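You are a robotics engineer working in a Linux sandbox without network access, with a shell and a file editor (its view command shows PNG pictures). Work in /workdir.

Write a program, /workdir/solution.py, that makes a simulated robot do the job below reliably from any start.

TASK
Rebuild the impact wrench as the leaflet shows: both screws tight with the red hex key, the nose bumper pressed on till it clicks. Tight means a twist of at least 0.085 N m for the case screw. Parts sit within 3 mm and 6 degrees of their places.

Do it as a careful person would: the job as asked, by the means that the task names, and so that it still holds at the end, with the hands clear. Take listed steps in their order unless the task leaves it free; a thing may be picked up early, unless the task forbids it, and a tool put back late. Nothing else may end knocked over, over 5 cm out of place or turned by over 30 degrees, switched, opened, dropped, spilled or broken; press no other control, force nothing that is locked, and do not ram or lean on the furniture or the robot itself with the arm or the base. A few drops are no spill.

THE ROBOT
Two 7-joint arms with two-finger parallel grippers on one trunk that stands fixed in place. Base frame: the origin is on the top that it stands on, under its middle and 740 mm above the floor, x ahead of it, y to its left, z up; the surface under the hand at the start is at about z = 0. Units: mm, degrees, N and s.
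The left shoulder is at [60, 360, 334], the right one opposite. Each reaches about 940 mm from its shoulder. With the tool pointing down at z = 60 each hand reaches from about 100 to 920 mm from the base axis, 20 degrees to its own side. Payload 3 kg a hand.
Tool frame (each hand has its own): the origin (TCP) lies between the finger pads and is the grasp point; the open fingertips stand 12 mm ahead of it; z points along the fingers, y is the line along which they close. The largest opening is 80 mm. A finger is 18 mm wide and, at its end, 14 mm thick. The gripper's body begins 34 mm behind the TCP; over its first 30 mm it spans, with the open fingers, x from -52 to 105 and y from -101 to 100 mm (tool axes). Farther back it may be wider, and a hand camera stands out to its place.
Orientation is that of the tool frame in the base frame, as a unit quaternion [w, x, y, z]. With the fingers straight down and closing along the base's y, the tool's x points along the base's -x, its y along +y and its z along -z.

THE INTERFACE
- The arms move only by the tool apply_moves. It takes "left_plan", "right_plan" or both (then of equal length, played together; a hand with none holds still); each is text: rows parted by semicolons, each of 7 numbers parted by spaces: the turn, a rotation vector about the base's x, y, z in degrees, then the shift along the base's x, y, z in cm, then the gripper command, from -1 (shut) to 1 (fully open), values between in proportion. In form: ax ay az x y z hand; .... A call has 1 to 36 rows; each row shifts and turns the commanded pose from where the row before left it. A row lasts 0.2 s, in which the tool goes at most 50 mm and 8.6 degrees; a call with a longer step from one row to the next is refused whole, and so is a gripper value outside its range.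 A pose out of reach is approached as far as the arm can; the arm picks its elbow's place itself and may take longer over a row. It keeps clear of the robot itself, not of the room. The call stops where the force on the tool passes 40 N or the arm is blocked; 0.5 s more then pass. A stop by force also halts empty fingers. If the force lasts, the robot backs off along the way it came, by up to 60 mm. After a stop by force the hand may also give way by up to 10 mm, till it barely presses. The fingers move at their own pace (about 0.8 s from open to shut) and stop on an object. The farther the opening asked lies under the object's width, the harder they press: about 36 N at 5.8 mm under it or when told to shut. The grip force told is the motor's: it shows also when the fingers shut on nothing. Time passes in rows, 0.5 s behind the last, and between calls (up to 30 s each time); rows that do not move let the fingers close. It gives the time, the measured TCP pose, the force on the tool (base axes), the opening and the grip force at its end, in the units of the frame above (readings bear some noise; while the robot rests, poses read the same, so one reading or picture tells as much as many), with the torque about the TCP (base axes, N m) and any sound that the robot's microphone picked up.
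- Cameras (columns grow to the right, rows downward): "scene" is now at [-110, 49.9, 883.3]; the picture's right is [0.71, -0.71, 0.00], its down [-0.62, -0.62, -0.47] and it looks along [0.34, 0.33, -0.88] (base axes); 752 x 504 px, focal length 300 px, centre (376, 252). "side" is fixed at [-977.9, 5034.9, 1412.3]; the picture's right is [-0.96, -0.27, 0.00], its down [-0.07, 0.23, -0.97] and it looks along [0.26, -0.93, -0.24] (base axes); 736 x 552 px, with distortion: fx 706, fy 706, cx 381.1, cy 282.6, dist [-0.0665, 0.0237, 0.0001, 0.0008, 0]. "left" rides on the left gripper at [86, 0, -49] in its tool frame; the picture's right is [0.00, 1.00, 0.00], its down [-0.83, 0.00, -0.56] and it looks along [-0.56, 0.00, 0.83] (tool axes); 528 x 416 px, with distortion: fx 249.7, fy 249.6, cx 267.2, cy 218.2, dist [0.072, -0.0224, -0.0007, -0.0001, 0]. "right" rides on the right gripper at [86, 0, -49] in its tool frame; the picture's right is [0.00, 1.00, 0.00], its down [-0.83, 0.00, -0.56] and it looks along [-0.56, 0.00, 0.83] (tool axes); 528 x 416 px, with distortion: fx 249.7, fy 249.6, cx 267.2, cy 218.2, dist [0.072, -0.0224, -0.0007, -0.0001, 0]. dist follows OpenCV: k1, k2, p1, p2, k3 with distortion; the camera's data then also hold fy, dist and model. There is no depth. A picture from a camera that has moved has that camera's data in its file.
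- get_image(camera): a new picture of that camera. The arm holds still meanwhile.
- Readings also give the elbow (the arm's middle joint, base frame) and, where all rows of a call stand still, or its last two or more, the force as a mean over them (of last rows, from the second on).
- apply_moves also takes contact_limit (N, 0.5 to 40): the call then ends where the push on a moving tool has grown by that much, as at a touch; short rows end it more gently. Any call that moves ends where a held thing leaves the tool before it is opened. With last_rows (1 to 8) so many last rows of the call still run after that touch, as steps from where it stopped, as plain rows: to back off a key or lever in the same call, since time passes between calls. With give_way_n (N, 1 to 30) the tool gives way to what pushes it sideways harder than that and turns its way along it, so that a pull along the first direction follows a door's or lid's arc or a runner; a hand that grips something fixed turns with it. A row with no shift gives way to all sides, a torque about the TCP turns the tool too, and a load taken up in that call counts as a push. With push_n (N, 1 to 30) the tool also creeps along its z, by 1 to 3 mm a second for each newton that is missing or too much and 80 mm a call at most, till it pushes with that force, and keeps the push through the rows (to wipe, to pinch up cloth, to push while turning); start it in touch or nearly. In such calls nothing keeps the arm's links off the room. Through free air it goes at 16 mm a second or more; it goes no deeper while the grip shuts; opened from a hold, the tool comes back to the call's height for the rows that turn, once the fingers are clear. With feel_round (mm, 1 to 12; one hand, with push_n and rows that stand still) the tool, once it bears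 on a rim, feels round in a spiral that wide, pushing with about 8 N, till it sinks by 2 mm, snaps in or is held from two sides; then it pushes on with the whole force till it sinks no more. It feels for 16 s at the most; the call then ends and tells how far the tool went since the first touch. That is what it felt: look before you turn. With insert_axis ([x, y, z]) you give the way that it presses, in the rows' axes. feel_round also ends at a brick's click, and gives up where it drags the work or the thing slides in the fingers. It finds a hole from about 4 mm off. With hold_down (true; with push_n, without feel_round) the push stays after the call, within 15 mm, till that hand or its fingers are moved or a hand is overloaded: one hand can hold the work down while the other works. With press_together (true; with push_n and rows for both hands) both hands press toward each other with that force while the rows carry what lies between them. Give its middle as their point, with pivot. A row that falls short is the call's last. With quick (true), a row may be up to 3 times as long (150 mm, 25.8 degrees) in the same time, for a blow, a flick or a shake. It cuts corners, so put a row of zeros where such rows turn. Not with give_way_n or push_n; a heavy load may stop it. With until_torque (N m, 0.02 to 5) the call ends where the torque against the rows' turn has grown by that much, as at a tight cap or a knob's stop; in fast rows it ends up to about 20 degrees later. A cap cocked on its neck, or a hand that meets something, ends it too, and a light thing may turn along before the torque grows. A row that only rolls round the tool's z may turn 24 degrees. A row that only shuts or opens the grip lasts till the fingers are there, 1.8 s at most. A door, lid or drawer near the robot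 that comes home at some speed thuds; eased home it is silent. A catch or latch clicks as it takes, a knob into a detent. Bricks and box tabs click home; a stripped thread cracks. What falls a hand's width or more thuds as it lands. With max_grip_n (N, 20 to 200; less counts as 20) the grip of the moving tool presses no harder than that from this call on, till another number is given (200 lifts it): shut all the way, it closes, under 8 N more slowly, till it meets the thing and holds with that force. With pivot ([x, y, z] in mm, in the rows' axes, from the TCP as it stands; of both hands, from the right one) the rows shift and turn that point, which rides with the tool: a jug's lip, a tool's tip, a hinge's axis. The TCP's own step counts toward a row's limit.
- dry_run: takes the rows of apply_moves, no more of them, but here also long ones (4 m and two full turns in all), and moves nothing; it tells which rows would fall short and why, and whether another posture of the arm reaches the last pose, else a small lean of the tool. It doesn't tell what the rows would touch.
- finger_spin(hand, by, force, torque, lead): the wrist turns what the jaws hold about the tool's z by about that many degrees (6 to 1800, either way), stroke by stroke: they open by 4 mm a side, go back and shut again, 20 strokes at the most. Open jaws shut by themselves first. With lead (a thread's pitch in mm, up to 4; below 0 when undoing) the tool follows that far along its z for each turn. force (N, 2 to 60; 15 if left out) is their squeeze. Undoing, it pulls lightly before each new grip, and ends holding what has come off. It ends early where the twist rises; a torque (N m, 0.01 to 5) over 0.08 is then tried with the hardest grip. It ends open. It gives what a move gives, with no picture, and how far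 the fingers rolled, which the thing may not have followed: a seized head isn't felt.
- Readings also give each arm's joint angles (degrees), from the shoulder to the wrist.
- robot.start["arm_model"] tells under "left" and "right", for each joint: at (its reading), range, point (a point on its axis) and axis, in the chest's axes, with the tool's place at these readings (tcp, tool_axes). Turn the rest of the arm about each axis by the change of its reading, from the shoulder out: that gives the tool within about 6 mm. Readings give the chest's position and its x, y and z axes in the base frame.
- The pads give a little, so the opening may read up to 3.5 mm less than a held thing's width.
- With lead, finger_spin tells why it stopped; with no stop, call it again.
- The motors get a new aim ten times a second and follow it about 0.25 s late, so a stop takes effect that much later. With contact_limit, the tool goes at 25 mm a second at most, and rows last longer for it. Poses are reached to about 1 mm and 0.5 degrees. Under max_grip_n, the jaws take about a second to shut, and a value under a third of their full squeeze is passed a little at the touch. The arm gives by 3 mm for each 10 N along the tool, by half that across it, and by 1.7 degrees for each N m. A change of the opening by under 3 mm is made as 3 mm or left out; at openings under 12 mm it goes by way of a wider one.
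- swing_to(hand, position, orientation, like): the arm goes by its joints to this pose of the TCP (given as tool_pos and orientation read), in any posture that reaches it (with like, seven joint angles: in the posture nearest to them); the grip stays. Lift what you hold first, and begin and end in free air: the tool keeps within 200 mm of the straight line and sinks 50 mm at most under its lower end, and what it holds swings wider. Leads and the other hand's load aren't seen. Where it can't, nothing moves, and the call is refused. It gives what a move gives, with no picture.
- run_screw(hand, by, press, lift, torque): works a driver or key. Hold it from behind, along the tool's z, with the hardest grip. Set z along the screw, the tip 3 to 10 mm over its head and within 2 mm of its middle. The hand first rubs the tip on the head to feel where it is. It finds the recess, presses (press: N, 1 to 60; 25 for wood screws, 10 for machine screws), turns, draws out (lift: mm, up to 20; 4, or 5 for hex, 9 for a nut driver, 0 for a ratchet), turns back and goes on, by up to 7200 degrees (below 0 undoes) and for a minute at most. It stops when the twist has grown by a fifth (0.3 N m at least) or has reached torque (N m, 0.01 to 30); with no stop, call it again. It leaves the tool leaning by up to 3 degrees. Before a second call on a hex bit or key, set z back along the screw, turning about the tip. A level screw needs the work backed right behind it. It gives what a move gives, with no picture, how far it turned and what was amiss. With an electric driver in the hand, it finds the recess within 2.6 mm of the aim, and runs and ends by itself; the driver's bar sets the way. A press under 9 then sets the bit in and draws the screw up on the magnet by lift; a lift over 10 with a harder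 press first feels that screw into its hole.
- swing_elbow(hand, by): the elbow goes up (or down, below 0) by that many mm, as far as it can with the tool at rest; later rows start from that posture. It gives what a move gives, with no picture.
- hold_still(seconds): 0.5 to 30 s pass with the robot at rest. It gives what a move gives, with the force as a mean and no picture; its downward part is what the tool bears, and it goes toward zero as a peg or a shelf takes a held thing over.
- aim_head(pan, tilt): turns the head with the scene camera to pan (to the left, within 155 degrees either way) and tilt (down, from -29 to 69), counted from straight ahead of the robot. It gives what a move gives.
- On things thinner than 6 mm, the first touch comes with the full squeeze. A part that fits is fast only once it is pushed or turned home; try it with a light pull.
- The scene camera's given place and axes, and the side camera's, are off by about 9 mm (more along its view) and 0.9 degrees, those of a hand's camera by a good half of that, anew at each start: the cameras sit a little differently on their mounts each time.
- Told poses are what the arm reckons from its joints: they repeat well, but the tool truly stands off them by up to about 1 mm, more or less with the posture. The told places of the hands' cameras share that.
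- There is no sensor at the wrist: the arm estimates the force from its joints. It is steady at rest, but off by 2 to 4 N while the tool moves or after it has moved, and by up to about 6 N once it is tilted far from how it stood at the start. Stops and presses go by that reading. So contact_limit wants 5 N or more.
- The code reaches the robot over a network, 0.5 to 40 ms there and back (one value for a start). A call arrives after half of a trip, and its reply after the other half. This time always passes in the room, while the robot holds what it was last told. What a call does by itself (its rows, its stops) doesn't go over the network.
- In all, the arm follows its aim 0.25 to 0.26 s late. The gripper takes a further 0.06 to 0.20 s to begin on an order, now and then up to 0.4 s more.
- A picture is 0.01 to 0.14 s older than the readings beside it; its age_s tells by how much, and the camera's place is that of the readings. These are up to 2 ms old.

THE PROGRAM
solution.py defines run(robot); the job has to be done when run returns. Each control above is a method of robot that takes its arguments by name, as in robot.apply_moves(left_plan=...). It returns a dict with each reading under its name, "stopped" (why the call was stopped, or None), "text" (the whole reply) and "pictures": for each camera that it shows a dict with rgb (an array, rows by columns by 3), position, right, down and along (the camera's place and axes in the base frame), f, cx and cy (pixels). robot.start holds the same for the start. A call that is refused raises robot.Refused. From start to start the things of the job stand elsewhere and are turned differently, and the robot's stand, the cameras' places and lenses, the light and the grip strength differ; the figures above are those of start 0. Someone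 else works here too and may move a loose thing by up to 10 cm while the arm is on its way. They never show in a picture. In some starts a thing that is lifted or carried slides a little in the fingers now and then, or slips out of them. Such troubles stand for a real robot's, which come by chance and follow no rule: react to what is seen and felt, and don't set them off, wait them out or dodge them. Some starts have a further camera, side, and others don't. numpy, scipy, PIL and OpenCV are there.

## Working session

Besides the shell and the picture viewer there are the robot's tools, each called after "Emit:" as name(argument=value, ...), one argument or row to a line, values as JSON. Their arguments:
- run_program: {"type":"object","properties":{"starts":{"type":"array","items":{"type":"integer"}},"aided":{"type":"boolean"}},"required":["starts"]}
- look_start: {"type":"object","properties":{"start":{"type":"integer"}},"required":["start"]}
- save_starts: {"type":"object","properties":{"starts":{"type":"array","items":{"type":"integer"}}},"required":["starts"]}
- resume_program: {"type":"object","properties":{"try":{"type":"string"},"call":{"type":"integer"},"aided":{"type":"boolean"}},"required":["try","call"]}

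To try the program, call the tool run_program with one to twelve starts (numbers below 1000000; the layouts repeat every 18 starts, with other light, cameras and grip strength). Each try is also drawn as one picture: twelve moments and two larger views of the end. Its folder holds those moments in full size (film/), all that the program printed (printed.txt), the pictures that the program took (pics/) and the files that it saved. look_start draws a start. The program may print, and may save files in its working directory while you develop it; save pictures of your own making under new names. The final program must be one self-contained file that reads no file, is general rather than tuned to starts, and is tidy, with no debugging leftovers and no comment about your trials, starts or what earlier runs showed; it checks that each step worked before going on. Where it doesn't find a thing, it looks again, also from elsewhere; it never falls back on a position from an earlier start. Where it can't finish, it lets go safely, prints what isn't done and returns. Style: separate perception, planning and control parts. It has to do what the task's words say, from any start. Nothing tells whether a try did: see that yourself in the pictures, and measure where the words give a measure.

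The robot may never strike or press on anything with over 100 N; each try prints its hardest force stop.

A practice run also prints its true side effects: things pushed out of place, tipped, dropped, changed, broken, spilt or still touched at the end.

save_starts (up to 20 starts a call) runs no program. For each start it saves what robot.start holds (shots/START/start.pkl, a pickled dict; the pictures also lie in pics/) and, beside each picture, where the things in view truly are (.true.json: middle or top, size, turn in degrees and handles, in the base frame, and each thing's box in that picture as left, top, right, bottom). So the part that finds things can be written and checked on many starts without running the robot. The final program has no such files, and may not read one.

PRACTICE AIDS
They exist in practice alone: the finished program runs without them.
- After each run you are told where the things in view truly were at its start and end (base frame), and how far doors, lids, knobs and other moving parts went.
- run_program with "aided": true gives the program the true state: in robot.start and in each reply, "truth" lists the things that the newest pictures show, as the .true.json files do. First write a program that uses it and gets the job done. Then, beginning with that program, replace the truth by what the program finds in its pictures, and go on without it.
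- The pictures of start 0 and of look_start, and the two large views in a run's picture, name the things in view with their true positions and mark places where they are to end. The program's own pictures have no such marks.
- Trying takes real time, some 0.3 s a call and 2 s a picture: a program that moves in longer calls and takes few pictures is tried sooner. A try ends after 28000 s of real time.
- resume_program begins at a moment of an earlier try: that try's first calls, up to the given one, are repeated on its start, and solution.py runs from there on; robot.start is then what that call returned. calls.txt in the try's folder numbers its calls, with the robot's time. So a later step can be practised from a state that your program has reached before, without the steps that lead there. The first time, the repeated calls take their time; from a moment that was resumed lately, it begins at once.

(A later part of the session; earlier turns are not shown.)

```bash
cd /workdir && cat src/f_work.py
```

```text
class Mover:
    """Moves the arms through the air, and takes things and puts them down."""

    def __init__(self, robot):
        self.link = Link(robot)
        self.hands = {side: Hand(self.link, side) for side in OTHER}
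        self.bench = Bench()
        self.planner = Planner(self.hands, self.bench)
        self.eyes = Eyes(self.link, self.bench)

    def travel(self, hand, joints, tool=None):
        """Take an arm to a posture. Where it can, it carries its load there upright and slowly."""
        way = self.planner.way(hand, joints)
        level = hand.load and self.planner.level_way(hand, way)
        if level and hand.can_glide(*level):
            if hand.glide(*level, step=30)["stopped"]:
                raise Trouble(f"the {hand.side} arm was stopped on its way")
            way = self.planner.way(hand, joints)
        for stop in way[:-1]:
            hand.swing(stop)
        hand.swing(way[-1], tool)

    def park(self, hand, joints=ArmPlanner.PARKS[0]):
        if np.abs(hand.joints - joints).max() > 10:
            self.travel(hand, joints)

    def go(self, reach):
        self.park(self.hands[OTHER[reach.side]], reach.park)
        self.travel(self.hands[reach.side], reach.joints, reach.hover)

    def rise(self, hand, height):
        """Go up till the fingers, or what they hold, are at that height, or as far as the arm can."""
        lowest = hand.held_pose[2, 3] if hand.load else hand.pose[2, 3] - FINGERTIP
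        targets = [raised(hand.pose, share * (height - lowest)) for share in (1, 0.7, 0.4, 0.2)]
        for target in targets if height > lowest + 5 else []:
            if hand.can_glide(target):
                hand.glide(target)
                return

    def inspect(self, hand, thing):
        """Look at a loose thing from above, if the arm can. Whether it is still there."""
        for distance, slant in ((200, 10), (200, 30), (280, 20)):
            reach = self.planner.looking(hand.side, thing.pose[:3, 3], distance + thing.kind.height, slant)
            if reach:
                self.go(reach)
                return self.eyes.find(hand, thing, others=True)
        return True

    def grasp(self, thing, reach):
        """Try one grip. Whether the thing is now held; it is not if it was not where it was thought to be."""
        hand, kind = self.hands[reach.side], thing.kind
        grip = inverse(thing.pose) @ reach.tool
        camera_looks_flat = (reach.tool @ MOUNT)[2, 2] > -0.7
        if camera_looks_flat and not self.inspect(hand, thing):
            return False
        self.go(reach)
        hand.set_fingers(kind.opening)
        for close in (False, True):
            if close:
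                hand.glide(backed_off(thing.pose @ grip, kind.close_look))
            there = self.eyes.find(hand, thing, others=not close)
            tool = thing.pose @ grip
            cost = self.planner.hand_cost([tool, backed_off(tool, 35)], kind.opening, self.bench.room(thing), 1.5)
            if not there or cost is None or length(turn_between(tool, reach.tool)) > 25:
                self.rise(hand, 120)
                return False
        if not hand.can_glide(tool):
            self.rise(hand, 120)
            raise Trouble("the grip is out of reach")
        if not hand.glide(tool, step=5, contact_limit=8)["stopped"]:
            hand.settle(tool)
            if hand.shut_on(thing):
                self.bench.things.remove(thing)
                self.bench.carried.add(kind.part)
                hand.glide(raised(hand.pose, kind.sunk + 5), step=10)
                self.rise(hand, max(120, self.bench.height_at(thing.pose) + 15))
                return True
        hand.glide(backed_off(tool, kind.close_look))
        self.rise(hand, 120)
        raise Trouble(f"the fingers did not get round the {kind.name}")

    def take(self, thing, seat=None):
        """Take a thing, if need be after getting it, or what is in the way, to a free place. Gives the hand."""
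        failed = []
        for _ in range(10):
            if thing not in self.bench.things:
                raise Gone(thing.kind, thing.pose)
            reach = self.planner.taking(thing, seat, failed)
            if reach is None:
                self.make_room(thing, seat, failed)
                continue
            try:
                if self.grasp(thing, reach):
                    return self.hands[reach.side]
            except Trouble:
                failed.append(reach)
        raise Trouble(f"could not take the {thing.kind.name}")

    def make_room(self, thing, seat, failed):
        """Move a thing that cannot be taken for its seat, or else what is in the way of that, to a free place."""
        if seat and thing.kind not in (WASHER, SCREW) and self.planner.taking(thing, None, failed):
            return self.set_down(self.take(thing), seat)
        blocker = self.planner.blocker(thing, failed)
        if blocker is None:
            self.bench.doubt(thing)
            raise Trouble(f"there is no room for the hand round the {thing.kind.name}")
        self.set_down(self.take(blocker), None)

    def bring(self, hand, seat):
        """Carry the held thing to above its seat. Gives the pose that it is to have there."""
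        failed = []
        for _ in range(5):
            reach = self.planner.placing(hand.side, hand.load.thing, hand.load.grip, seat, failed)
            if reach is None:
                break
            try:
                self.go(reach)
                if hand.can_glide(reach.tool):
                    return reach.tool @ inverse(hand.load.grip)
            except Trouble:
                pass
            failed.append(reach)
        raise Trouble(f"could not bring the {hand.load.kind.name} to its place")

    def line_up(self, hand, seat):
        """Hold the thing just over its seat, going by what the camera sees. Gives the tool's pose at the seat."""
        for _ in range(3):
            goal, grip = self.bring(hand, seat), hand.load.grip
            target = self.eyes.aim(hand, goal, seat.landmark)
            if length(turn_between(grip, hand.load.grip)) < 5:
                hand.glide(raised(target, seat.entry + 5), step=10)
                target = self.eyes.aim(hand, goal, seat.landmark)
            if length(turn_between(grip, hand.load.grip)) < 5:
                hand.glide(raised(target, seat.entry + 3))
                hand.settle(raised(target, seat.entry + 3))
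                return target
            self.rise(hand, seat.pose[2, 3] + seat.top + 20)
        raise Trouble(f"the {hand.load.kind.name} keeps turning in the fingers")

    def draw_out(self, hand, seat):
        """Lift the held thing clear of its seat, unless it sticks. Look whether a long one has been levered round."""
        lift = max(0, seat.pose[2, 3] + seat.entry + 6 - hand.held_pose[2, 3])
        if hand.glide(raised(hand.pose, lift), step=6)["stopped"]:
            raise Gone(self.let_go(hand, hand.held_pose).kind, seat.pose)
        views = []
        for _ in range(3 if hand.load.kind in (SCREW, KEY) else 0):
            self.rise(hand, hand.held_pose[2, 3] + 25)
            views.append(self.eyes.look(hand))
        if views:
            self.eyes.refind_grip(views, hand)
        self.rise(hand, seat.pose[2, 3] + seat.top + 10)

    def is_home(self, hand, depth):
        """Whether the held thing has gone down to a depth. It may have slid in the fingers on the way."""
        if hand.held_pose[2, 3] - depth > 3.5:
            self.eyes.correct_grip(self.eyes.look(hand), hand)
        return -5 < hand.held_pose[2, 3] - depth < 3.5

    def insert(self, hand, seat):
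        """Lower the held thing into its seat, slowly where it may touch. Gives its pose there."""
        depth = seat.pose[2, 3]
        for _ in range(3):
            mouth = target = self.line_up(hand, seat)
            if seat.ends:
                foot = (mouth @ inverse(hand.load.grip))[:3, 3]
                miss = min(moved(self.bench.plate, seat.ends) - foot, key=length) * (1, 1, 0)
                target = shifted(mouth, miss * min(1, 4 / length(miss)))
            hand.glide(raised(mouth, max(seat.entry - 4, 4)), raised(target, 4), raised(target, -3),
                       step=(1.3, 2.5, 1.0), contact_limit=6)
            if hand.held_pose[2, 3] - depth > 2:
                hand.play(np.zeros((5, 6)), push_n=7, insert_axis=[0, 0, -1])
            if not self.is_home(hand, depth):
                hand.play(np.zeros((3, 6)), push_n=10, feel_round=3, insert_axis=[0, 0, -1])
            if self.is_home(hand, depth):
                return standing((*hand.held_pose[:2, 3], depth), yaw_of(hand.held_pose))
            self.draw_out(hand, seat)
        raise Trouble(f"the {hand.load.kind.name} does not go in")

    def let_go(self, hand, where):
        """Open the fingers and lift them clear. Gives the thing that they held."""
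        thing, hand.load = hand.load.thing, None
        thing.pose = where
        hand.set_fingers(thing.kind.release)
        hand.glide(raised(hand.pose, 15), step=8)
        self.rise(hand, max(125, self.bench.height_at(where) + 25, where[2, 3] + thing.kind.height + 25))
        return thing

    def put(self, hand, seat):
        """Leave the held thing loose at a place on the bench or in its holder."""
        thing = self.let_go(hand, self.insert(hand, seat))
        self.bench.things.append(thing)
        if not self.eyes.find(hand, thing):
            raise Gone(thing.kind, thing.pose)

    def spare_seat(self, hand, then=None):
        seat = self.planner.spare_seat(hand, then)
        if seat is None:
            raise Trouble(f"there is no free place for the {hand.load.kind.name}")
        return seat

    def set_down(self, hand, then):
        self.put(hand, self.spare_seat(hand, then))

    def lay_down(self, hand):
        """Lower the held thing, however it lies in the fingers, till it meets a free place of the bench."""
        kind = hand.load.kind
        for seat in self.planner.free_places(hand.side, hand.load.thing):
            reach = self.planner.hovering([hand.side], raised(seat.pose, kind.height + 40))
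            if reach:
                self.go(reach)
                hand.glide(raised(reach.tool, FINGERTIP - reach.tool[2, 3]), step=3, contact_limit=6)
                self.let_go(hand, seat.pose)
                raise Gone(kind, seat.pose)

    def pass_over(self, giver):
        """Hand a fallen part to the other hand, which takes it by its top. Gives that hand."""
        kind, taker = giver.load.kind, self.hands[OTHER[giver.side]]
        give = self.planner.meeting(giver.side, kind, giver.load.grip)
        if give is None:
            raise Trouble("the hands cannot meet")
        take = give.partner
        self.go(give)
        self.travel(taker, take.joints, take.hover)
        taker.set_fingers(kind.part.opening)
        passed = Thing(kind.part, giver.held_pose @ kind.shape.rest)
        stopped = taker.glide(backed_off(take.tool, 40), take.tool, step=(20, 5), contact_limit=8)["stopped"]
        if stopped or not taker.shut_on(passed):
            taker.glide(take.hover)
            raise Trouble(f"the {kind.name} could not be passed on")
        passed.pose, giver.load = None, None
        giver.set_fingers(kind.opening)
        giver.glide(backed_off(giver.pose, 90), step=10)
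        return taker

    def stand_up(self, hand):
        """Turn a fallen part upright with the hand that holds it, and lower it to a free place. Gives that place."""
        reach = self.planner.righting(hand.side, hand.load.kind, hand.load.grip)
        if reach is None:
            raise Trouble(f"the {hand.load.kind.name} cannot be stood up")
        self.go(reach)
        hand.glide(raised(reach.tool, 25))
        hand.glide(reach.tool, step=2.5, contact_limit=8)
        return standing((*hand.held_pose[:2, 3], 0))

    def take_fallen(self, thing, seat):
        """Get a fallen part upright into a hand. Where that grip won't do for its seat, stand it on a free place."""
        hand = self.take(thing, seat)
        if thing.kind.handy:
            where = self.stand_up(hand)
        else:
            hand = self.pass_over(hand)
            if (thing.kind.period or not thing.kind.part.period) and self.planner.can_place(hand, seat):
                return hand
            where = self.insert(hand, self.spare_seat(hand, seat))
        raise Gone(self.let_go(hand, where).kind, where)

    def put_back(self):
        """Leave what the hands hold where it was taken from, or else on the bench."""
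        for hand in self.hands.values():
            try:
                if hand.load:
                    self.put(hand, self.spare_seat(hand) if hand.load.thing.pose is None else home_of(hand.load.thing))
            except Trouble:
                if hand.load:
                    self.lay_down(hand)


class Worker(Mover):
    """Does the steps of the job."""

    SPOTS = [("left", 400, 400), ("left", 390, 100), ("left", 190, -60), ("left", 270, -330),
             ("right", 400, -280), ("right", 380, -20), ("right", 180, 150), ("right", 280, 400)]
    OUTSKIRTS = [("left", 300, 620), ("left", 600, 480), ("left", 100, 100), ("right", 600, -450), ("right", 330, -560)]
    TWIST = 0.15

    def __init__(self, robot):
        super().__init__(robot)
        self.key_home = KEY_HOME

    def views_of(self, spots, slant=0):
        """Pictures of places on the bench, from high above."""
        views = []
        for side, x, y in spots:
            hand, reach = self.hands[side], self.planner.looking(side, (x, y, 0), 340, slant)
            if reach:
                self.go(reach)
                if hand.gap < 70:
                    hand.set_fingers(80)
                views.append(self.eyes.look(hand))
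        return views

    def calibrate(self, hand):
        """Picture the plate from three sides, turning only the last joint, to true the hand's camera."""
        for height in (110, 135):
            reach = self.planner.hovering([hand.side], raised(self.bench.plate, height))
            if reach:
                self.park(self.hands[OTHER[hand.side]], reach.park)
                views = []
                for roll in sorted((-160, -45, 75), reverse=hand.joints[6] > -45):
                    self.travel(hand, np.r_[reach.joints[:6], roll])
                    views.append(self.eyes.look(hand))
                if self.eyes.true_camera(views):
                    return
        raise Trouble(f"the {hand.side} camera does not show the motor's plate well")

    def survey(self):
        """Learn how the cameras sit and where all things are."""
        views = self.views_of(self.SPOTS)
        for camera in self.eyes.cameras.values():
            self.eyes.place_camera([view for view in views if view.source is camera])
        if not self.eyes.find_fixtures(views):
            views += self.views_of(self.SPOTS, slant=20)
            if not self.eyes.find_fixtures(views):
                raise Trouble("the jig, the rack or the leaflet is not to be seen")
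        for side in ("right", "left"):
            self.calibrate(self.hands[side])
        self.eyes.take_stock(views)
        self.search()
        rack_yaw = yaw_of(self.bench.fixtures[RACK])
        for washer in self.bench.loose(WASHER):
            self.bench.fixtures[STAND] = standing((*washer.pose[:2, 3], 0), rack_yaw)
        for key in self.bench.loose(KEY):
            self.key_home = replace(KEY_HOME, pose=standing(KEY_HOLE, yaw_of(key.pose) - rack_yaw))

    def look_round(self, place, slant=0):
        """Take stock of the bench round a place."""
        x, y = place[:2, 3]
        sides = sorted(self.hands, key=lambda side: self.planner.bias(side, place))
        views = self.views_of([(sides[0], x, y)], slant) or self.views_of([(sides[1], x, y)], slant)
        return self.eyes.take_stock(views) if views else []

    def search(self, place=None):
        """Look for the parts that are missing: round the place where one was last, then all over the bench."""
        rounds = [partial(self.look_round, place)] if place is not None else []
        rounds += [lambda spots=spots, slant=slant: self.eyes.take_stock(self.views_of(spots, slant))
                   for spots, slant in ((self.SPOTS, 0), (self.OUTSKIRTS, 10), (self.SPOTS, 20))]
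        for look in rounds:
            for lead in look()[:2] if self.bench.missing() else []:
                if self.bench.missing():
                    self.look_round(lead, 10)

    def fetch(self, kind, seat):
        """Have a part of a kind in a grip that suits a seat. Gives the hand."""
        for hand in self.hands.values():
            if hand.load and hand.load.kind is kind and self.planner.can_place(hand, seat):
                return hand
        self.put_back()
        if not self.bench.loose(kind):
            self.search()
        thing = min(self.bench.loose(kind), key=lambda thing: apart(thing.pose, seat.pose), default=None)
        if thing is None:
            raise Trouble(f"the {kind.name} is not to be seen")
        return self.take_fallen(thing, seat) if thing.kind.fallen else self.take(thing, seat)

    def confirm(self, hand, kind, where):
        """Look, from several sides if need be, whether a part sits at a pose. If so, gives it as a fitted thing."""
        seen = self.eyes.seated(hand, kind, where)
        for bearing in (90, 210):
            reach = seen is None and self.planner.looking(hand.side, where[:3, 3], kind.height + 190, 30,
                                                          yaw_of(hand.pose) + bearing + np.array([0, -30, 30]))
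            if reach:
                self.go(reach)
                seen = self.eyes.seated(hand, kind, where)
        if seen is None:
            return None
        self.bench.things.append(Thing(kind, seen, fitted=True))
        return self.bench.things[-1]

    def leave_seated(self, hand, seat, where):
        """Let go of a part in its seat, and make sure that it sits there. Gives the part."""
        kind = self.let_go(hand, where).kind
        thing = self.confirm(hand, kind, raised(where, -seat.drop))
        if thing is None:
            raise Gone(kind, where)
        return thing

    def fit(self, kind, seat):
        """Put a part in its seat, unless it has got there by itself. If it sits askew, put it in once more."""
        seat = self.bench.resolve(seat)
        hand = self.hands["left" if seat.pose[1, 3] > 0 else "right"]
        thing = kind in self.bench.missing() and self.confirm(hand, kind, raised(seat.pose, -seat.drop))
        for _ in range(2):
            if thing and seat.admits(thing.pose):
                return
            if thing:
                thing.fitted = False
            hand = self.fetch(kind, seat)
            thing = self.leave_seated(hand, seat, self.insert(hand, seat))

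    def tighten(self, seat):
        """Turn a screw in with the key till the twist has risen twice in a row: a jam can feel like a tight screw."""
        seat, stops = self.bench.resolve(seat), 0
        for _ in range(30):
            hand = self.fetch(KEY, seat)
            self.line_up(hand, seat)
            reply = hand.call("run_screw", hand=hand.side, by=4000, press=10, lift=5, torque=self.TWIST)
            end = hand.pose
            hand.glide(backed_off(end, 10), step=4)
            self.draw_out(hand, seat)
            tip, why = end @ inverse(hand.load.grip), reply["stopped"] or ""
            if "no room" in why:
                seat = replace(seat, cramped=hand.side)
            if reply.get("turned", 0) > 100:
                stops = 0
            if "twist" in why and 6 < seat.pose[2, 3] - tip[2, 3] < 17 and apart(tip, seat.pose) < 8:
                stops += 1
            if stops == 2:
                return
        raise Trouble("a screw does not come tight")

    def return_key(self):
        seat = self.bench.resolve(self.key_home)
        if not any(key.kind is KEY and apart(key.pose, seat.pose) < 10 for key in self.bench.loose()):
            self.put(self.fetch(KEY, seat), seat)

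    def hover_over(self, where):
        """Hold a hand over the nose, its fingers as far apart as the bumper's rim. Gives the hand and its pose."""
        reach = self.planner.hovering(list(OTHER), where, 45)
        if reach is None:
            raise Trouble("the nose is out of reach")
        self.go(reach)
        self.hands[reach.side].set_fingers(BUMPER.width - 8)
        return self.hands[reach.side], reach.tool

    def press_bumper(self):
        """Put the bumper over the nose, and press on its rim with the fingertips, harder each time, till it clicks."""
        seat = self.bench.resolve(NOSE)
        if BUMPER not in self.bench.missing():
            hand = self.fetch(BUMPER, seat)
            self.link.sounds.clear()
            self.let_go(hand, self.insert(hand, seat))
        hand, tool = self.hover_over(raised(seat.pose, 60))
        above = self.eyes.drift(self.eyes.look(hand), seat.landmark, [(BUMPER.shape, seat.pose)]) @ tool
        rim = raised(above, BUMPER.height + FINGERTIP - 60)
        hand.glide(raised(rim, 14), raised(rim, -3), step=(10, 1.2), contact_limit=6)
        for force in (16, 22, 29):
            if not self.link.clicked:
                hand.play(np.zeros((8, 6)), push_n=force)
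        if not self.link.clicked:
            hand.glide(raised(rim, -14), step=0.5, contact_limit=36)
        hand.glide(above, step=10)
        if not (self.link.clicked and self.confirm(hand, BUMPER, seat.pose)):
            raise Trouble("the nose bumper does not click on")

    def true_anvil(self):
        """The anvil spins freely in the case. If the work has jogged it round, turn it back by its square drive."""
        place = self.bench.plate @ ANVIL_PLACE
        for height in (70, 75, 65, 85):
            hand, above = self.hover_over(raised(place, height))
            seen = self.eyes.drive(hand, place)
            if seen is None:
                continue
            turn = wrapped(yaw_of(seen) - yaw_of(place), 90)
            if abs(turn) < 4:
                return
            grip = pointing_down((*seen[:2, 3], place[2, 3] + ANVIL.height + 1), yaw_of(above) + turn)
            if not hand.glide(raised(grip, 15), grip, step=4, contact_limit=8)["stopped"]:
                hand.set_fingers(9)
                hand.glide(pointing_down(grip[:3, 3], yaw_of(above)))
                hand.set_fingers(BUMPER.width - 8)
            hand.glide(raised(hand.pose, 20))
        raise Trouble("the anvil is not seen to be turned as the leaflet shows")

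    def persist(self, step):
        """Do a step. After a mishap, put things in order and do it again."""
        mishap = None
        for _ in range(12):
            try:
                if isinstance(mishap, Gone):
                    for hand in self.hands.values():
                        self.rise(hand, 130)
                    self.search(mishap.place)
                elif mishap:
                    self.put_back()
                return step()
            except (Gone, Trouble) as error:
                mishap = error
        raise Trouble(str(mishap))

    def withdraw(self):
        """Let go of what is still held, and lift the hands clear."""
        for move in (self.put_back, *(partial(self.rise, hand, 330) for hand in self.hands.values())):
            try:
                move()
            except (Gone, Trouble) as error:
                print(f"While leaving: {error}")

    def steps(self):
        """The job, as words and what does them."""
        return [("find the parts", self.survey),
                *((f"fit a {kind.name}", partial(self.fit, kind, seat)) for kind, seat in ASSEMBLY),
                *(("tighten a case screw", partial(self.tighten, seat)) for seat in SCREW_HEADS),
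                ("put the key back", self.return_key),
                ("press the nose bumper on", self.press_bumper),
                ("check the anvil", self.true_anvil)]


def run(robot):
    worker = Worker(robot)
    steps = worker.steps()
    try:
        while steps:
            worker.persist(steps[0][1])
            steps.pop(0)
    except Trouble as trouble:
        print(f"Stopped because {trouble}. Not done: {'; '.join(words for words, _ in steps)}.")
    worker.withdraw()
```

```bash
cd /workdir && ls -la dev dev/* | head -150; ls -la runs/049_start110 runs/046_start117 runs/045_start108 | head -60; ls runs; du -sh runs; df -h . | tail -1; nproc; free -g
```

```text
-rw-r--r--  1 agent agent   870 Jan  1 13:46 dev/ayaw.py
-rw-r--r--  1 agent agent  1041 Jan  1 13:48 dev/ayaw2.py
-rw-r--r--  1 agent agent  3409 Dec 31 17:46 dev/bundle.py
-rw-r--r--  1 agent agent   459 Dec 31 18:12 dev/cal2.pkl
-rw-r--r--  1 agent agent  1107 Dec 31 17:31 dev/crop.py
-rw-r--r--  1 agent agent 13553 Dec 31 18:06 dev/d_plan_old.py
-rw-r--r--  1 agent agent   821 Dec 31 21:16 dev/depth.py
-rw-r--r--  1 agent agent 10716 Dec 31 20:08 dev/det10.pkl
-rw-r--r--  1 agent agent  2239 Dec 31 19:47 dev/dims.py
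-rw-r--r--  1 agent agent  2765 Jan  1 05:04 dev/e1.py
-rw-r--r--  1 agent agent   163 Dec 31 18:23 dev/e10.py
-rw-r--r--  1 agent agent   521 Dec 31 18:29 dev/e11.py
-rw-r--r--  1 agent agent  1055 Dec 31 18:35 dev/e12.py
-rw-r--r--  1 agent agent   410 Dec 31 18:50 dev/e13.py
-rw-r--r--  1 agent agent   461 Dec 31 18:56 dev/e14.py
-rw-r--r--  1 agent agent  2717 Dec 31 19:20 dev/e15.py
-rw-r--r--  1 agent agent   724 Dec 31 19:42 dev/e16.py
-rw-r--r--  1 agent agent   756 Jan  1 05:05 dev/e2.py
-rw-r--r--  1 agent agent   387 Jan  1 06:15 dev/e3.py
-rw-r--r--  1 agent agent  3155 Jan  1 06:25 dev/e4.py
-rw-r--r--  1 agent agent  4340 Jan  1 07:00 dev/e5.py
-rw-r--r--  1 agent agent  2637 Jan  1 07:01 dev/e6.py
-rw-r--r--  1 agent agent  1281 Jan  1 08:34 dev/e7.py
-rw-r--r--  1 agent agent  1291 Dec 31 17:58 dev/e8.py
-rw-r--r--  1 agent agent  1510 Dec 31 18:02 dev/e9.py
-rw-r--r--  1 agent agent   590 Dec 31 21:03 dev/ed.py
-rw-r--r--  1 agent agent   854 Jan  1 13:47 dev/ins.py
-rw-r--r--  1 agent agent  1016 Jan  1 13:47 dev/ins2.py
-rw-r--r--  1 agent agent  1239 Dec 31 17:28 dev/kin0.py
-rw-r--r--  1 agent agent   144 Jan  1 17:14 dev/kl.sh
-rwxr-xr-x  1 agent agent   742 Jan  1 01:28 dev/lg.sh
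-rw-r--r--  1 agent agent  1735 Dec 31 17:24 dev/lib0.py
-rwxr-xr-x  1 agent agent   312 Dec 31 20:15 dev/mk.sh
-rw-r--r--  1 agent agent   721 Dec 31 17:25 dev/mont.py
-rw-r--r--  1 agent agent  1298 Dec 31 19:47 dev/mounts.pkl
-rw-r--r--  1 agent agent  1006 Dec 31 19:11 dev/off.py
-rw-r--r--  1 agent agent  2978 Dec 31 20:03 dev/padcal.pkl
-rw-r--r--  1 agent agent   615 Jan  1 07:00 dev/pre.py
-rw-r--r--  1 agent agent   951 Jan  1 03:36 dev/res.py
-rw-r--r--  1 agent agent   851 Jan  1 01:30 dev/rs.py
-rw-r--r--  1 agent agent  1574 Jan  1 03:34 dev/rs2.py
-rw-r--r--  1 agent agent  1457 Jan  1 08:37 dev/rs3.py
-rw-r--r--  1 agent agent  1141 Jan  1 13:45 dev/rs4.py
-rw-r--r--  1 agent agent   450 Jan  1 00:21 dev/show.py
-rw-r--r--  1 agent agent  1152 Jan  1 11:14 dev/side.py
-rw-r--r--  1 agent agent  1046 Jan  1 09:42 dev/side2.py
-rw-r--r--  1 agent agent  1192 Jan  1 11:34 dev/side3.py
-rw-r--r--  1 agent agent  1355 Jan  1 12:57 dev/side4.py
-rw-r--r--  1 agent agent  1412 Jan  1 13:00 dev/side5.py
-rw-r--r--  1 agent agent   850 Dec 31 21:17 dev/slides.py
-rw-r--r--  1 agent agent   976 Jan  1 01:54 dev/slips.py
-rw-r--r--  1 agent agent  3379 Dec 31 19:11 dev/stub.py
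-rw-r--r--  1 agent agent  2392 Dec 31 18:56 dev/t10.py
-rw-r--r--  1 agent agent   721 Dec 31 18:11 dev/t11.py
-rw-r--r--  1 agent agent  1728 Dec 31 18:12 dev/t12.py
-rw-r--r--  1 agent agent   869 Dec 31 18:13 dev/t13.py
-rw-r--r--  1 agent agent  1315 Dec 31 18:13 dev/t14.py
-rw-r--r--  1 agent agent  1120 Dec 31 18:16 dev/t15.py
-rw-r--r--  1 agent agent   751 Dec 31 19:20 dev/t16.py
-rw-r--r--  1 agent agent   614 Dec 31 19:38 dev/t17.py
-rw-r--r--  1 agent agent  1159 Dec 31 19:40 dev/t18.py
-rw-r--r--  1 agent agent  3174 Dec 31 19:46 dev/t19.py
-rw-r--r--  1 agent agent   801 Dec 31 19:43 dev/t20.py
-rw-r--r--  1 agent agent  3610 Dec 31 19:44 dev/t21.py
-rw-r--r--  1 agent agent   984 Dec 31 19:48 dev/t22.py
-rw-r--r--  1 agent agent  1752 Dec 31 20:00 dev/t23.py
-rw-r--r--  1 agent agent  1925 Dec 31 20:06 dev/t24.py
-rw-r--r--  1 agent agent  1504 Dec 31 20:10 dev/t25.py
-rw-r--r--  1 agent agent   828 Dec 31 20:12 dev/t26.py
-rw-r--r--  1 agent agent  1130 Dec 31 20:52 dev/t27.py
-rw-r--r--  1 agent agent   553 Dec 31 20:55 dev/t28.py
-rw-r--r--  1 agent agent   922 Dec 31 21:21 dev/t29.py
-rw-r--r--  1 agent agent   502 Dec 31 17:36 dev/t3.py
-rw-r--r--  1 agent agent   850 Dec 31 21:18 dev/t30.py
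-rw-r--r--  1 agent agent  1039 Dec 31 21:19 dev/t31.py
-rw-r--r--  1 agent agent  1091 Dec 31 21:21 dev/t32.py
-rw-r--r--  1 agent agent   587 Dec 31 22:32 dev/t33.py
-rw-r--r--  1 agent agent  1067 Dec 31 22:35 dev/t34.py
-rw-r--r--  1 agent agent  1372 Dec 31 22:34 dev/t35.py
-rw-r--r--  1 agent agent  1222 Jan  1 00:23 dev/t36.py
-rw-r--r--  1 agent agent  1009 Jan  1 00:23 dev/t37.py
-rw-r--r--  1 agent agent  1044 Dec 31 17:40 dev/t4.py
-rw-r--r--  1 agent agent   363 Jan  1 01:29 dev/t40.py
-rw-r--r--  1 agent agent   551 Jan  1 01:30 dev/t41.py
-rw-r--r--  1 agent agent  2158 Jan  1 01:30 dev/t42.py
-rw-r--r--  1 agent agent  1002 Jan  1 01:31 dev/t43.py
-rw-r--r--  1 agent agent  2608 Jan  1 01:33 dev/t44.py
-rw-r--r--  1 agent agent  1712 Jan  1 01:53 dev/t45.py
-rw-r--r--  1 agent agent  1373 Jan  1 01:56 dev/t46.py
-rw-r--r--  1 agent agent  1063 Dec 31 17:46 dev/t5.py
-rw-r--r--  1 agent agent   827 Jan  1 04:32 dev/t50.py
-rw-r--r--  1 agent agent   899 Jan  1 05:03 dev/t51.py
-rw-r--r--  1 agent agent   693 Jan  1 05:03 dev/t52.py
-rw-r--r--  1 agent agent   824 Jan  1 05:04 dev/t53.py
-rw-r--r--  1 agent agent   881 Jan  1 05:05 dev/t54.py
-rw-r--r--  1 agent agent   757 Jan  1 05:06 dev/t55.py
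-rw-r--r--  1 agent agent   609 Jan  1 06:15 dev/t56.py
-rw-r--r--  1 agent agent   780 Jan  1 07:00 dev/t57.py
-rw-r--r--  1 agent agent   808 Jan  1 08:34 dev/t58.py
-rw-r--r--  1 agent agent  3838 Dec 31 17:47 dev/t6.py
-rw-r--r--  1 agent agent  1611 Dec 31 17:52 dev/t7.py
-rw-r--r--  1 agent agent  1835 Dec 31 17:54 dev/t8.py
-rw-r--r--  1 agent agent   785 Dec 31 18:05 dev/t9.py
-rw-r--r--  1 agent agent  1255 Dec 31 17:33 dev/t_kin.py
-rw-r--r--  1 agent agent  1366 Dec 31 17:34 dev/t_kin2.py
-rw-r--r--  1 agent agent   370 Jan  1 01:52 dev/tr.py
-rw-r--r--  1 agent agent  7396 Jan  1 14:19 dev/trace.py
-rw-r--r--  1 agent agent  1842 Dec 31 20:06 dev/vis.py
-rw-r--r--  1 agent agent   958 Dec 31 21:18 dev/vis2.py
-rw-r--r--  1 agent agent  6031 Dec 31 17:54 dev/x_aided.py
-rw-r--r--  1 agent agent  1696 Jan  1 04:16 dev/x_drop.py
-rw-r--r--  1 agent agent  1822 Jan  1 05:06 dev/x_fall.py
-rw-r--r--  1 agent agent   832 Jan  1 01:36 dev/x_key.py
-rw-r--r--  1 agent agent  5103 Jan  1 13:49 dev/x_res.py
-rw-r--r--  1 agent agent   978 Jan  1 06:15 dev/x_slip.py
-rw-r--r--  1 agent agent  1724 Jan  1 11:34 dev/x_tip.py
-rw-r--r--  1 agent agent   744 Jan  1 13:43 dev/yaws.py

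dev:
total 548
drwxr-xr-x 11 agent agent  4096 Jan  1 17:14 .
drwxr-xr-x  8 agent agent  4096 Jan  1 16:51 ..
-rw-r--r--  1 agent agent   870 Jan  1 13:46 ayaw.py
-rw-r--r--  1 agent agent  1041 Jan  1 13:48 ayaw2.py
-rw-r--r--  1 agent agent  3409 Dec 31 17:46 bundle.py
-rw-r--r--  1 agent agent   459 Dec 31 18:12 cal2.pkl
-rw-r--r--  1 agent agent  1107 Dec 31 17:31 crop.py
-rw-r--r--  1 agent agent 13553 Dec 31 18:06 d_plan_old.py
-rw-r--r--  1 agent agent   821 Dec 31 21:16 depth.py
-rw-r--r--  1 agent agent 10716 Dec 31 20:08 det10.pkl
-rw-r--r--  1 agent agent  2239 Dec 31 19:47 dims.py
-rw-r--r--  1 agent agent  2765 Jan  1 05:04 e1.py
-rw-r--r--  1 agent agent   163 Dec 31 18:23 e10.py
-rw-r--r--  1 agent agent   521 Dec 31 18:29 e11.py
-rw-r--r--  1 agent agent  1055 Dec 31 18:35 e12.py
-rw-r--r--  1 agent agent   410 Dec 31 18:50 e13.py
-rw-r--r--  1 agent agent   461 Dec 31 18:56 e14.py
-rw-r--r--  1 agent agent  2717 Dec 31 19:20 e15.py
-rw-r--r--  1 agent agent   724 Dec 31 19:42 e16.py
-rw-r--r--  1 agent agent   756 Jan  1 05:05 e2.py
-rw-r--r--  1 agent agent   387 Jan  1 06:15 e3.py
-rw-r--r--  1 agent agent  3155 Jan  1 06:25 e4.py
-rw-r--r--  1 agent agent  4340 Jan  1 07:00 e5.py
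-rw-r--r--  1 agent agent  2637 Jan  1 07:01 e6.py
-rw-r--r--  1 agent agent  1281 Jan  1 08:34 e7.py
-rw-r--r--  1 agent agent  1291 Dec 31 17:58 e8.py
-rw-r--r--  1 agent agent  1510 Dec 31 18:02 e9.py
-rw-r--r--  1 agent agent   590 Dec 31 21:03 ed.py
-rw-r--r--  1 agent agent   854 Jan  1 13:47 ins.py
-rw-r--r--  1 agent agent  1016 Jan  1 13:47 ins2.py
runs/045_start108:
total 95292
drwxr-xr-x   2 agent agent    4096 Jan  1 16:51 .
drwxr-xr-x 113 agent agent    4096 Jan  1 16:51 ..
-rw-r--r--   1 agent agent  662581 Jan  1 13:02 0004_survey.pkl
-rw-r--r--   1 agent agent  662581 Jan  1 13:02 0006_survey.pkl
-rw-r--r--   1 agent agent  662581 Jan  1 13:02 0008_survey.pkl
-rw-r--r--   1 agent agent  662581 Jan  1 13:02 0010_survey.pkl
-rw-r--r--   1 agent agent  662581 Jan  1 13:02 0018_survey.pkl
-rw-r--r--   1 agent agent  662581 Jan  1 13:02 0020_survey.pkl
-rw-r--r--   1 agent agent  662581 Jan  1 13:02 0022_survey.pkl
-rw-r--r--   1 agent agent  662581 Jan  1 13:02 0024_survey.pkl
-rw-r--r--   1 agent agent  663202 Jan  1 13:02 0026_calibrate.pkl
-rw-r--r--   1 agent agent  663202 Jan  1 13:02 0028_calibrate.pkl
-rw-r--r--   1 agent agent  663202 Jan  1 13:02 0030_calibrate.pkl
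-rw-r--r--   1 agent agent  663202 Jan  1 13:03 0036_calibrate.pkl
-rw-r--r--   1 agent agent  663202 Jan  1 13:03 0038_calibrate.pkl
-rw-r--r--   1 agent agent  663202 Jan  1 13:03 0040_calibrate.pkl
-rw-r--r--   1 agent agent  666011 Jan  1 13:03 0048_find_gear.pkl
-rw-r--r--   1 agent agent  666011 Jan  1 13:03 0050_find_gear.pkl
-rw-r--r--   1 agent agent  666199 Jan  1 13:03 0062_aim_gear.pkl
-rw-r--r--   1 agent agent  666199 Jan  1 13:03 0064_aim_gear.pkl
-rw-r--r--   1 agent agent  666364 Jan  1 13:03 0068_insert_gear.pkl
-rw-r--r--   1 agent agent  666241 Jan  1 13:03 0074_seated.pkl
-rw-r--r--   1 agent agent  666406 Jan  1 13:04 0077_find_gear.pkl
-rw-r--r--   1 agent agent  666406 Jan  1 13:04 0079_find_gear.pkl
-rw-r--r--   1 agent agent  666568 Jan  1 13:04 0091_aim_gear.pkl
-rw-r--r--   1 agent agent  666568 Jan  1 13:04 0093_aim_gear.pkl
-rw-r--r--   1 agent agent  666568 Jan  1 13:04 0097_insert_gear.pkl
-rw-r--r--   1 agent agent  666241 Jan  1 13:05 0103_seated.pkl
-rw-r--r--   1 agent agent  666406 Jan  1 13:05 0107_find_gear.pkl
-rw-r--r--   1 agent agent  666406 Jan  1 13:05 0113_find_gear.pkl
-rw-r--r--   1 agent agent  666406 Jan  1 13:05 0115_find_gear.pkl
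-rw-r--r--   1 agent agent  666574 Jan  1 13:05 0129_aim_gear.pkl
-rw-r--r--   1 agent agent  666574 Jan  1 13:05 0131_aim_gear.pkl
-rw-r--r--   1 agent agent  666410 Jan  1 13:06 0138_seated.pkl
-rw-r--r--   1 agent agent  666649 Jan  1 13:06 0145_find_spindle.pkl
-rw-r--r--   1 agent agent  666649 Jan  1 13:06 0147_find_spindle.pkl
-rw-r--r--   1 agent agent  666572 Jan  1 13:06 0159_search.pkl
-rw-r--r--   1 agent agent  666755 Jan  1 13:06 0162_find_spindle.pkl
-rw-r--r--   1 agent agent  666755 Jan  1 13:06 0164_find_spindle.pkl
-rw-r--r--   1 agent agent  666917 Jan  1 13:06 0175_aim_spindle.pkl
-rw-r--r--   1 agent agent  666917 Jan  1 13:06 0177_aim_spindle.pkl
-rw-r--r--   1 agent agent  666737 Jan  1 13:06 0184_seated.pkl
-rw-r--r--   1 agent agent  666920 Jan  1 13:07 0188_find_seat.pkl
-rw-r--r--   1 agent agent  666920 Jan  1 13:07 0190_find_seat.pkl
-rw-r--r--   1 agent agent  667082 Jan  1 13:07 0201_aim_seat.pkl
-rw-r--r--   1 agent agent  667082 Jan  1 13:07 0203_aim_seat.pkl
-rw-r--r--   1 agent agent  666908 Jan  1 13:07 0210_seated.pkl
-rw-r--r--   1 agent agent  667085 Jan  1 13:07 0214_find_spring.pkl
-rw-r--r--   1 agent agent  667085 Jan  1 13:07 0216_find_spring.pkl
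-rw-r--r--   1 agent agent  667247 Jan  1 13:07 0227_aim_spring.pkl
-rw-r--r--   1 agent agent  667247 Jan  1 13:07 0229_aim_spring.pkl
-rw-r--r--   1 agent agent  667071 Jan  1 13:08 0236_seated.pkl
-rw-r--r--   1 agent agent  667250 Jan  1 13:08 0243_find_hammer.pkl
-rw-r--r--   1 agent agent  667250 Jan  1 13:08 0245_find_hammer.pkl
-rw-r--r--   1 agent agent  667412 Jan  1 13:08 0257_aim_hammer.pkl
-rw-r--r--   1 agent agent  667412 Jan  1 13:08 0259_aim_hammer.pkl
-rw-r--r--   1 agent agent  667235 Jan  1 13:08 0266_seated.pkl
-rw-r--r--   1 agent agent  667416 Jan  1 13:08 0272_find_anvil.pkl
002_start2
004_start2
005_start2
006_start2
007_start2
008_start2
009_start2
010_start2
011_start2
012_start2
013_start2
014_start2
015_start2
016_start2
017_start2
018_start2
019_start2
020_start2
021_start18
021_start19
021_start21
021_start22
021_start23
021_start24
021_start25
021_start26
021_start27
022_start28
022_start33
023_start29
023_start30
023_start33
024_start29
024_start30
024_start31
024_start32
024_start33
024_start34
024_start35
025_start30
026_start36
027_start37
027_start38
028_start41
028_start44
028_start45
028_start46
028_start49
028_start51
029_start41
029_start44
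029_start45
029_start46
030_start44
030_start46
031_start54
031_start55
031_start56
031_start57
031_start58
031_start60
032_start57
033_start54
033_start55
033_start57
033_start59
033_start61
033_start62
034_start59
035_start56
035_start58
036_start56
036_start58
037_start63
037_start65
038_start63
038_start66
039_start67
039_start68
039_start69
039_start70
039_start71
039_start72
040_start73
040_start74
040_start75
040_start76
040_start88
040_start90
041_start92
042_start93
043_start93
044_start94
044_start95
045_start108
045_start109
045_start111
045_start113
045_start116
045_start117
046_start117
047_start117
048_start117
049_start110
049_start112
049_start114
049_start115
049_start118
049_start119
049_start120
049_start121
5.9G	runs
/dev/vda        252G  7.4G   74G  10% /
2
               total        used        free      shared  buff/cache   available
Mem:               3           0           3           0           0           3
Swap:              0           0           0
```

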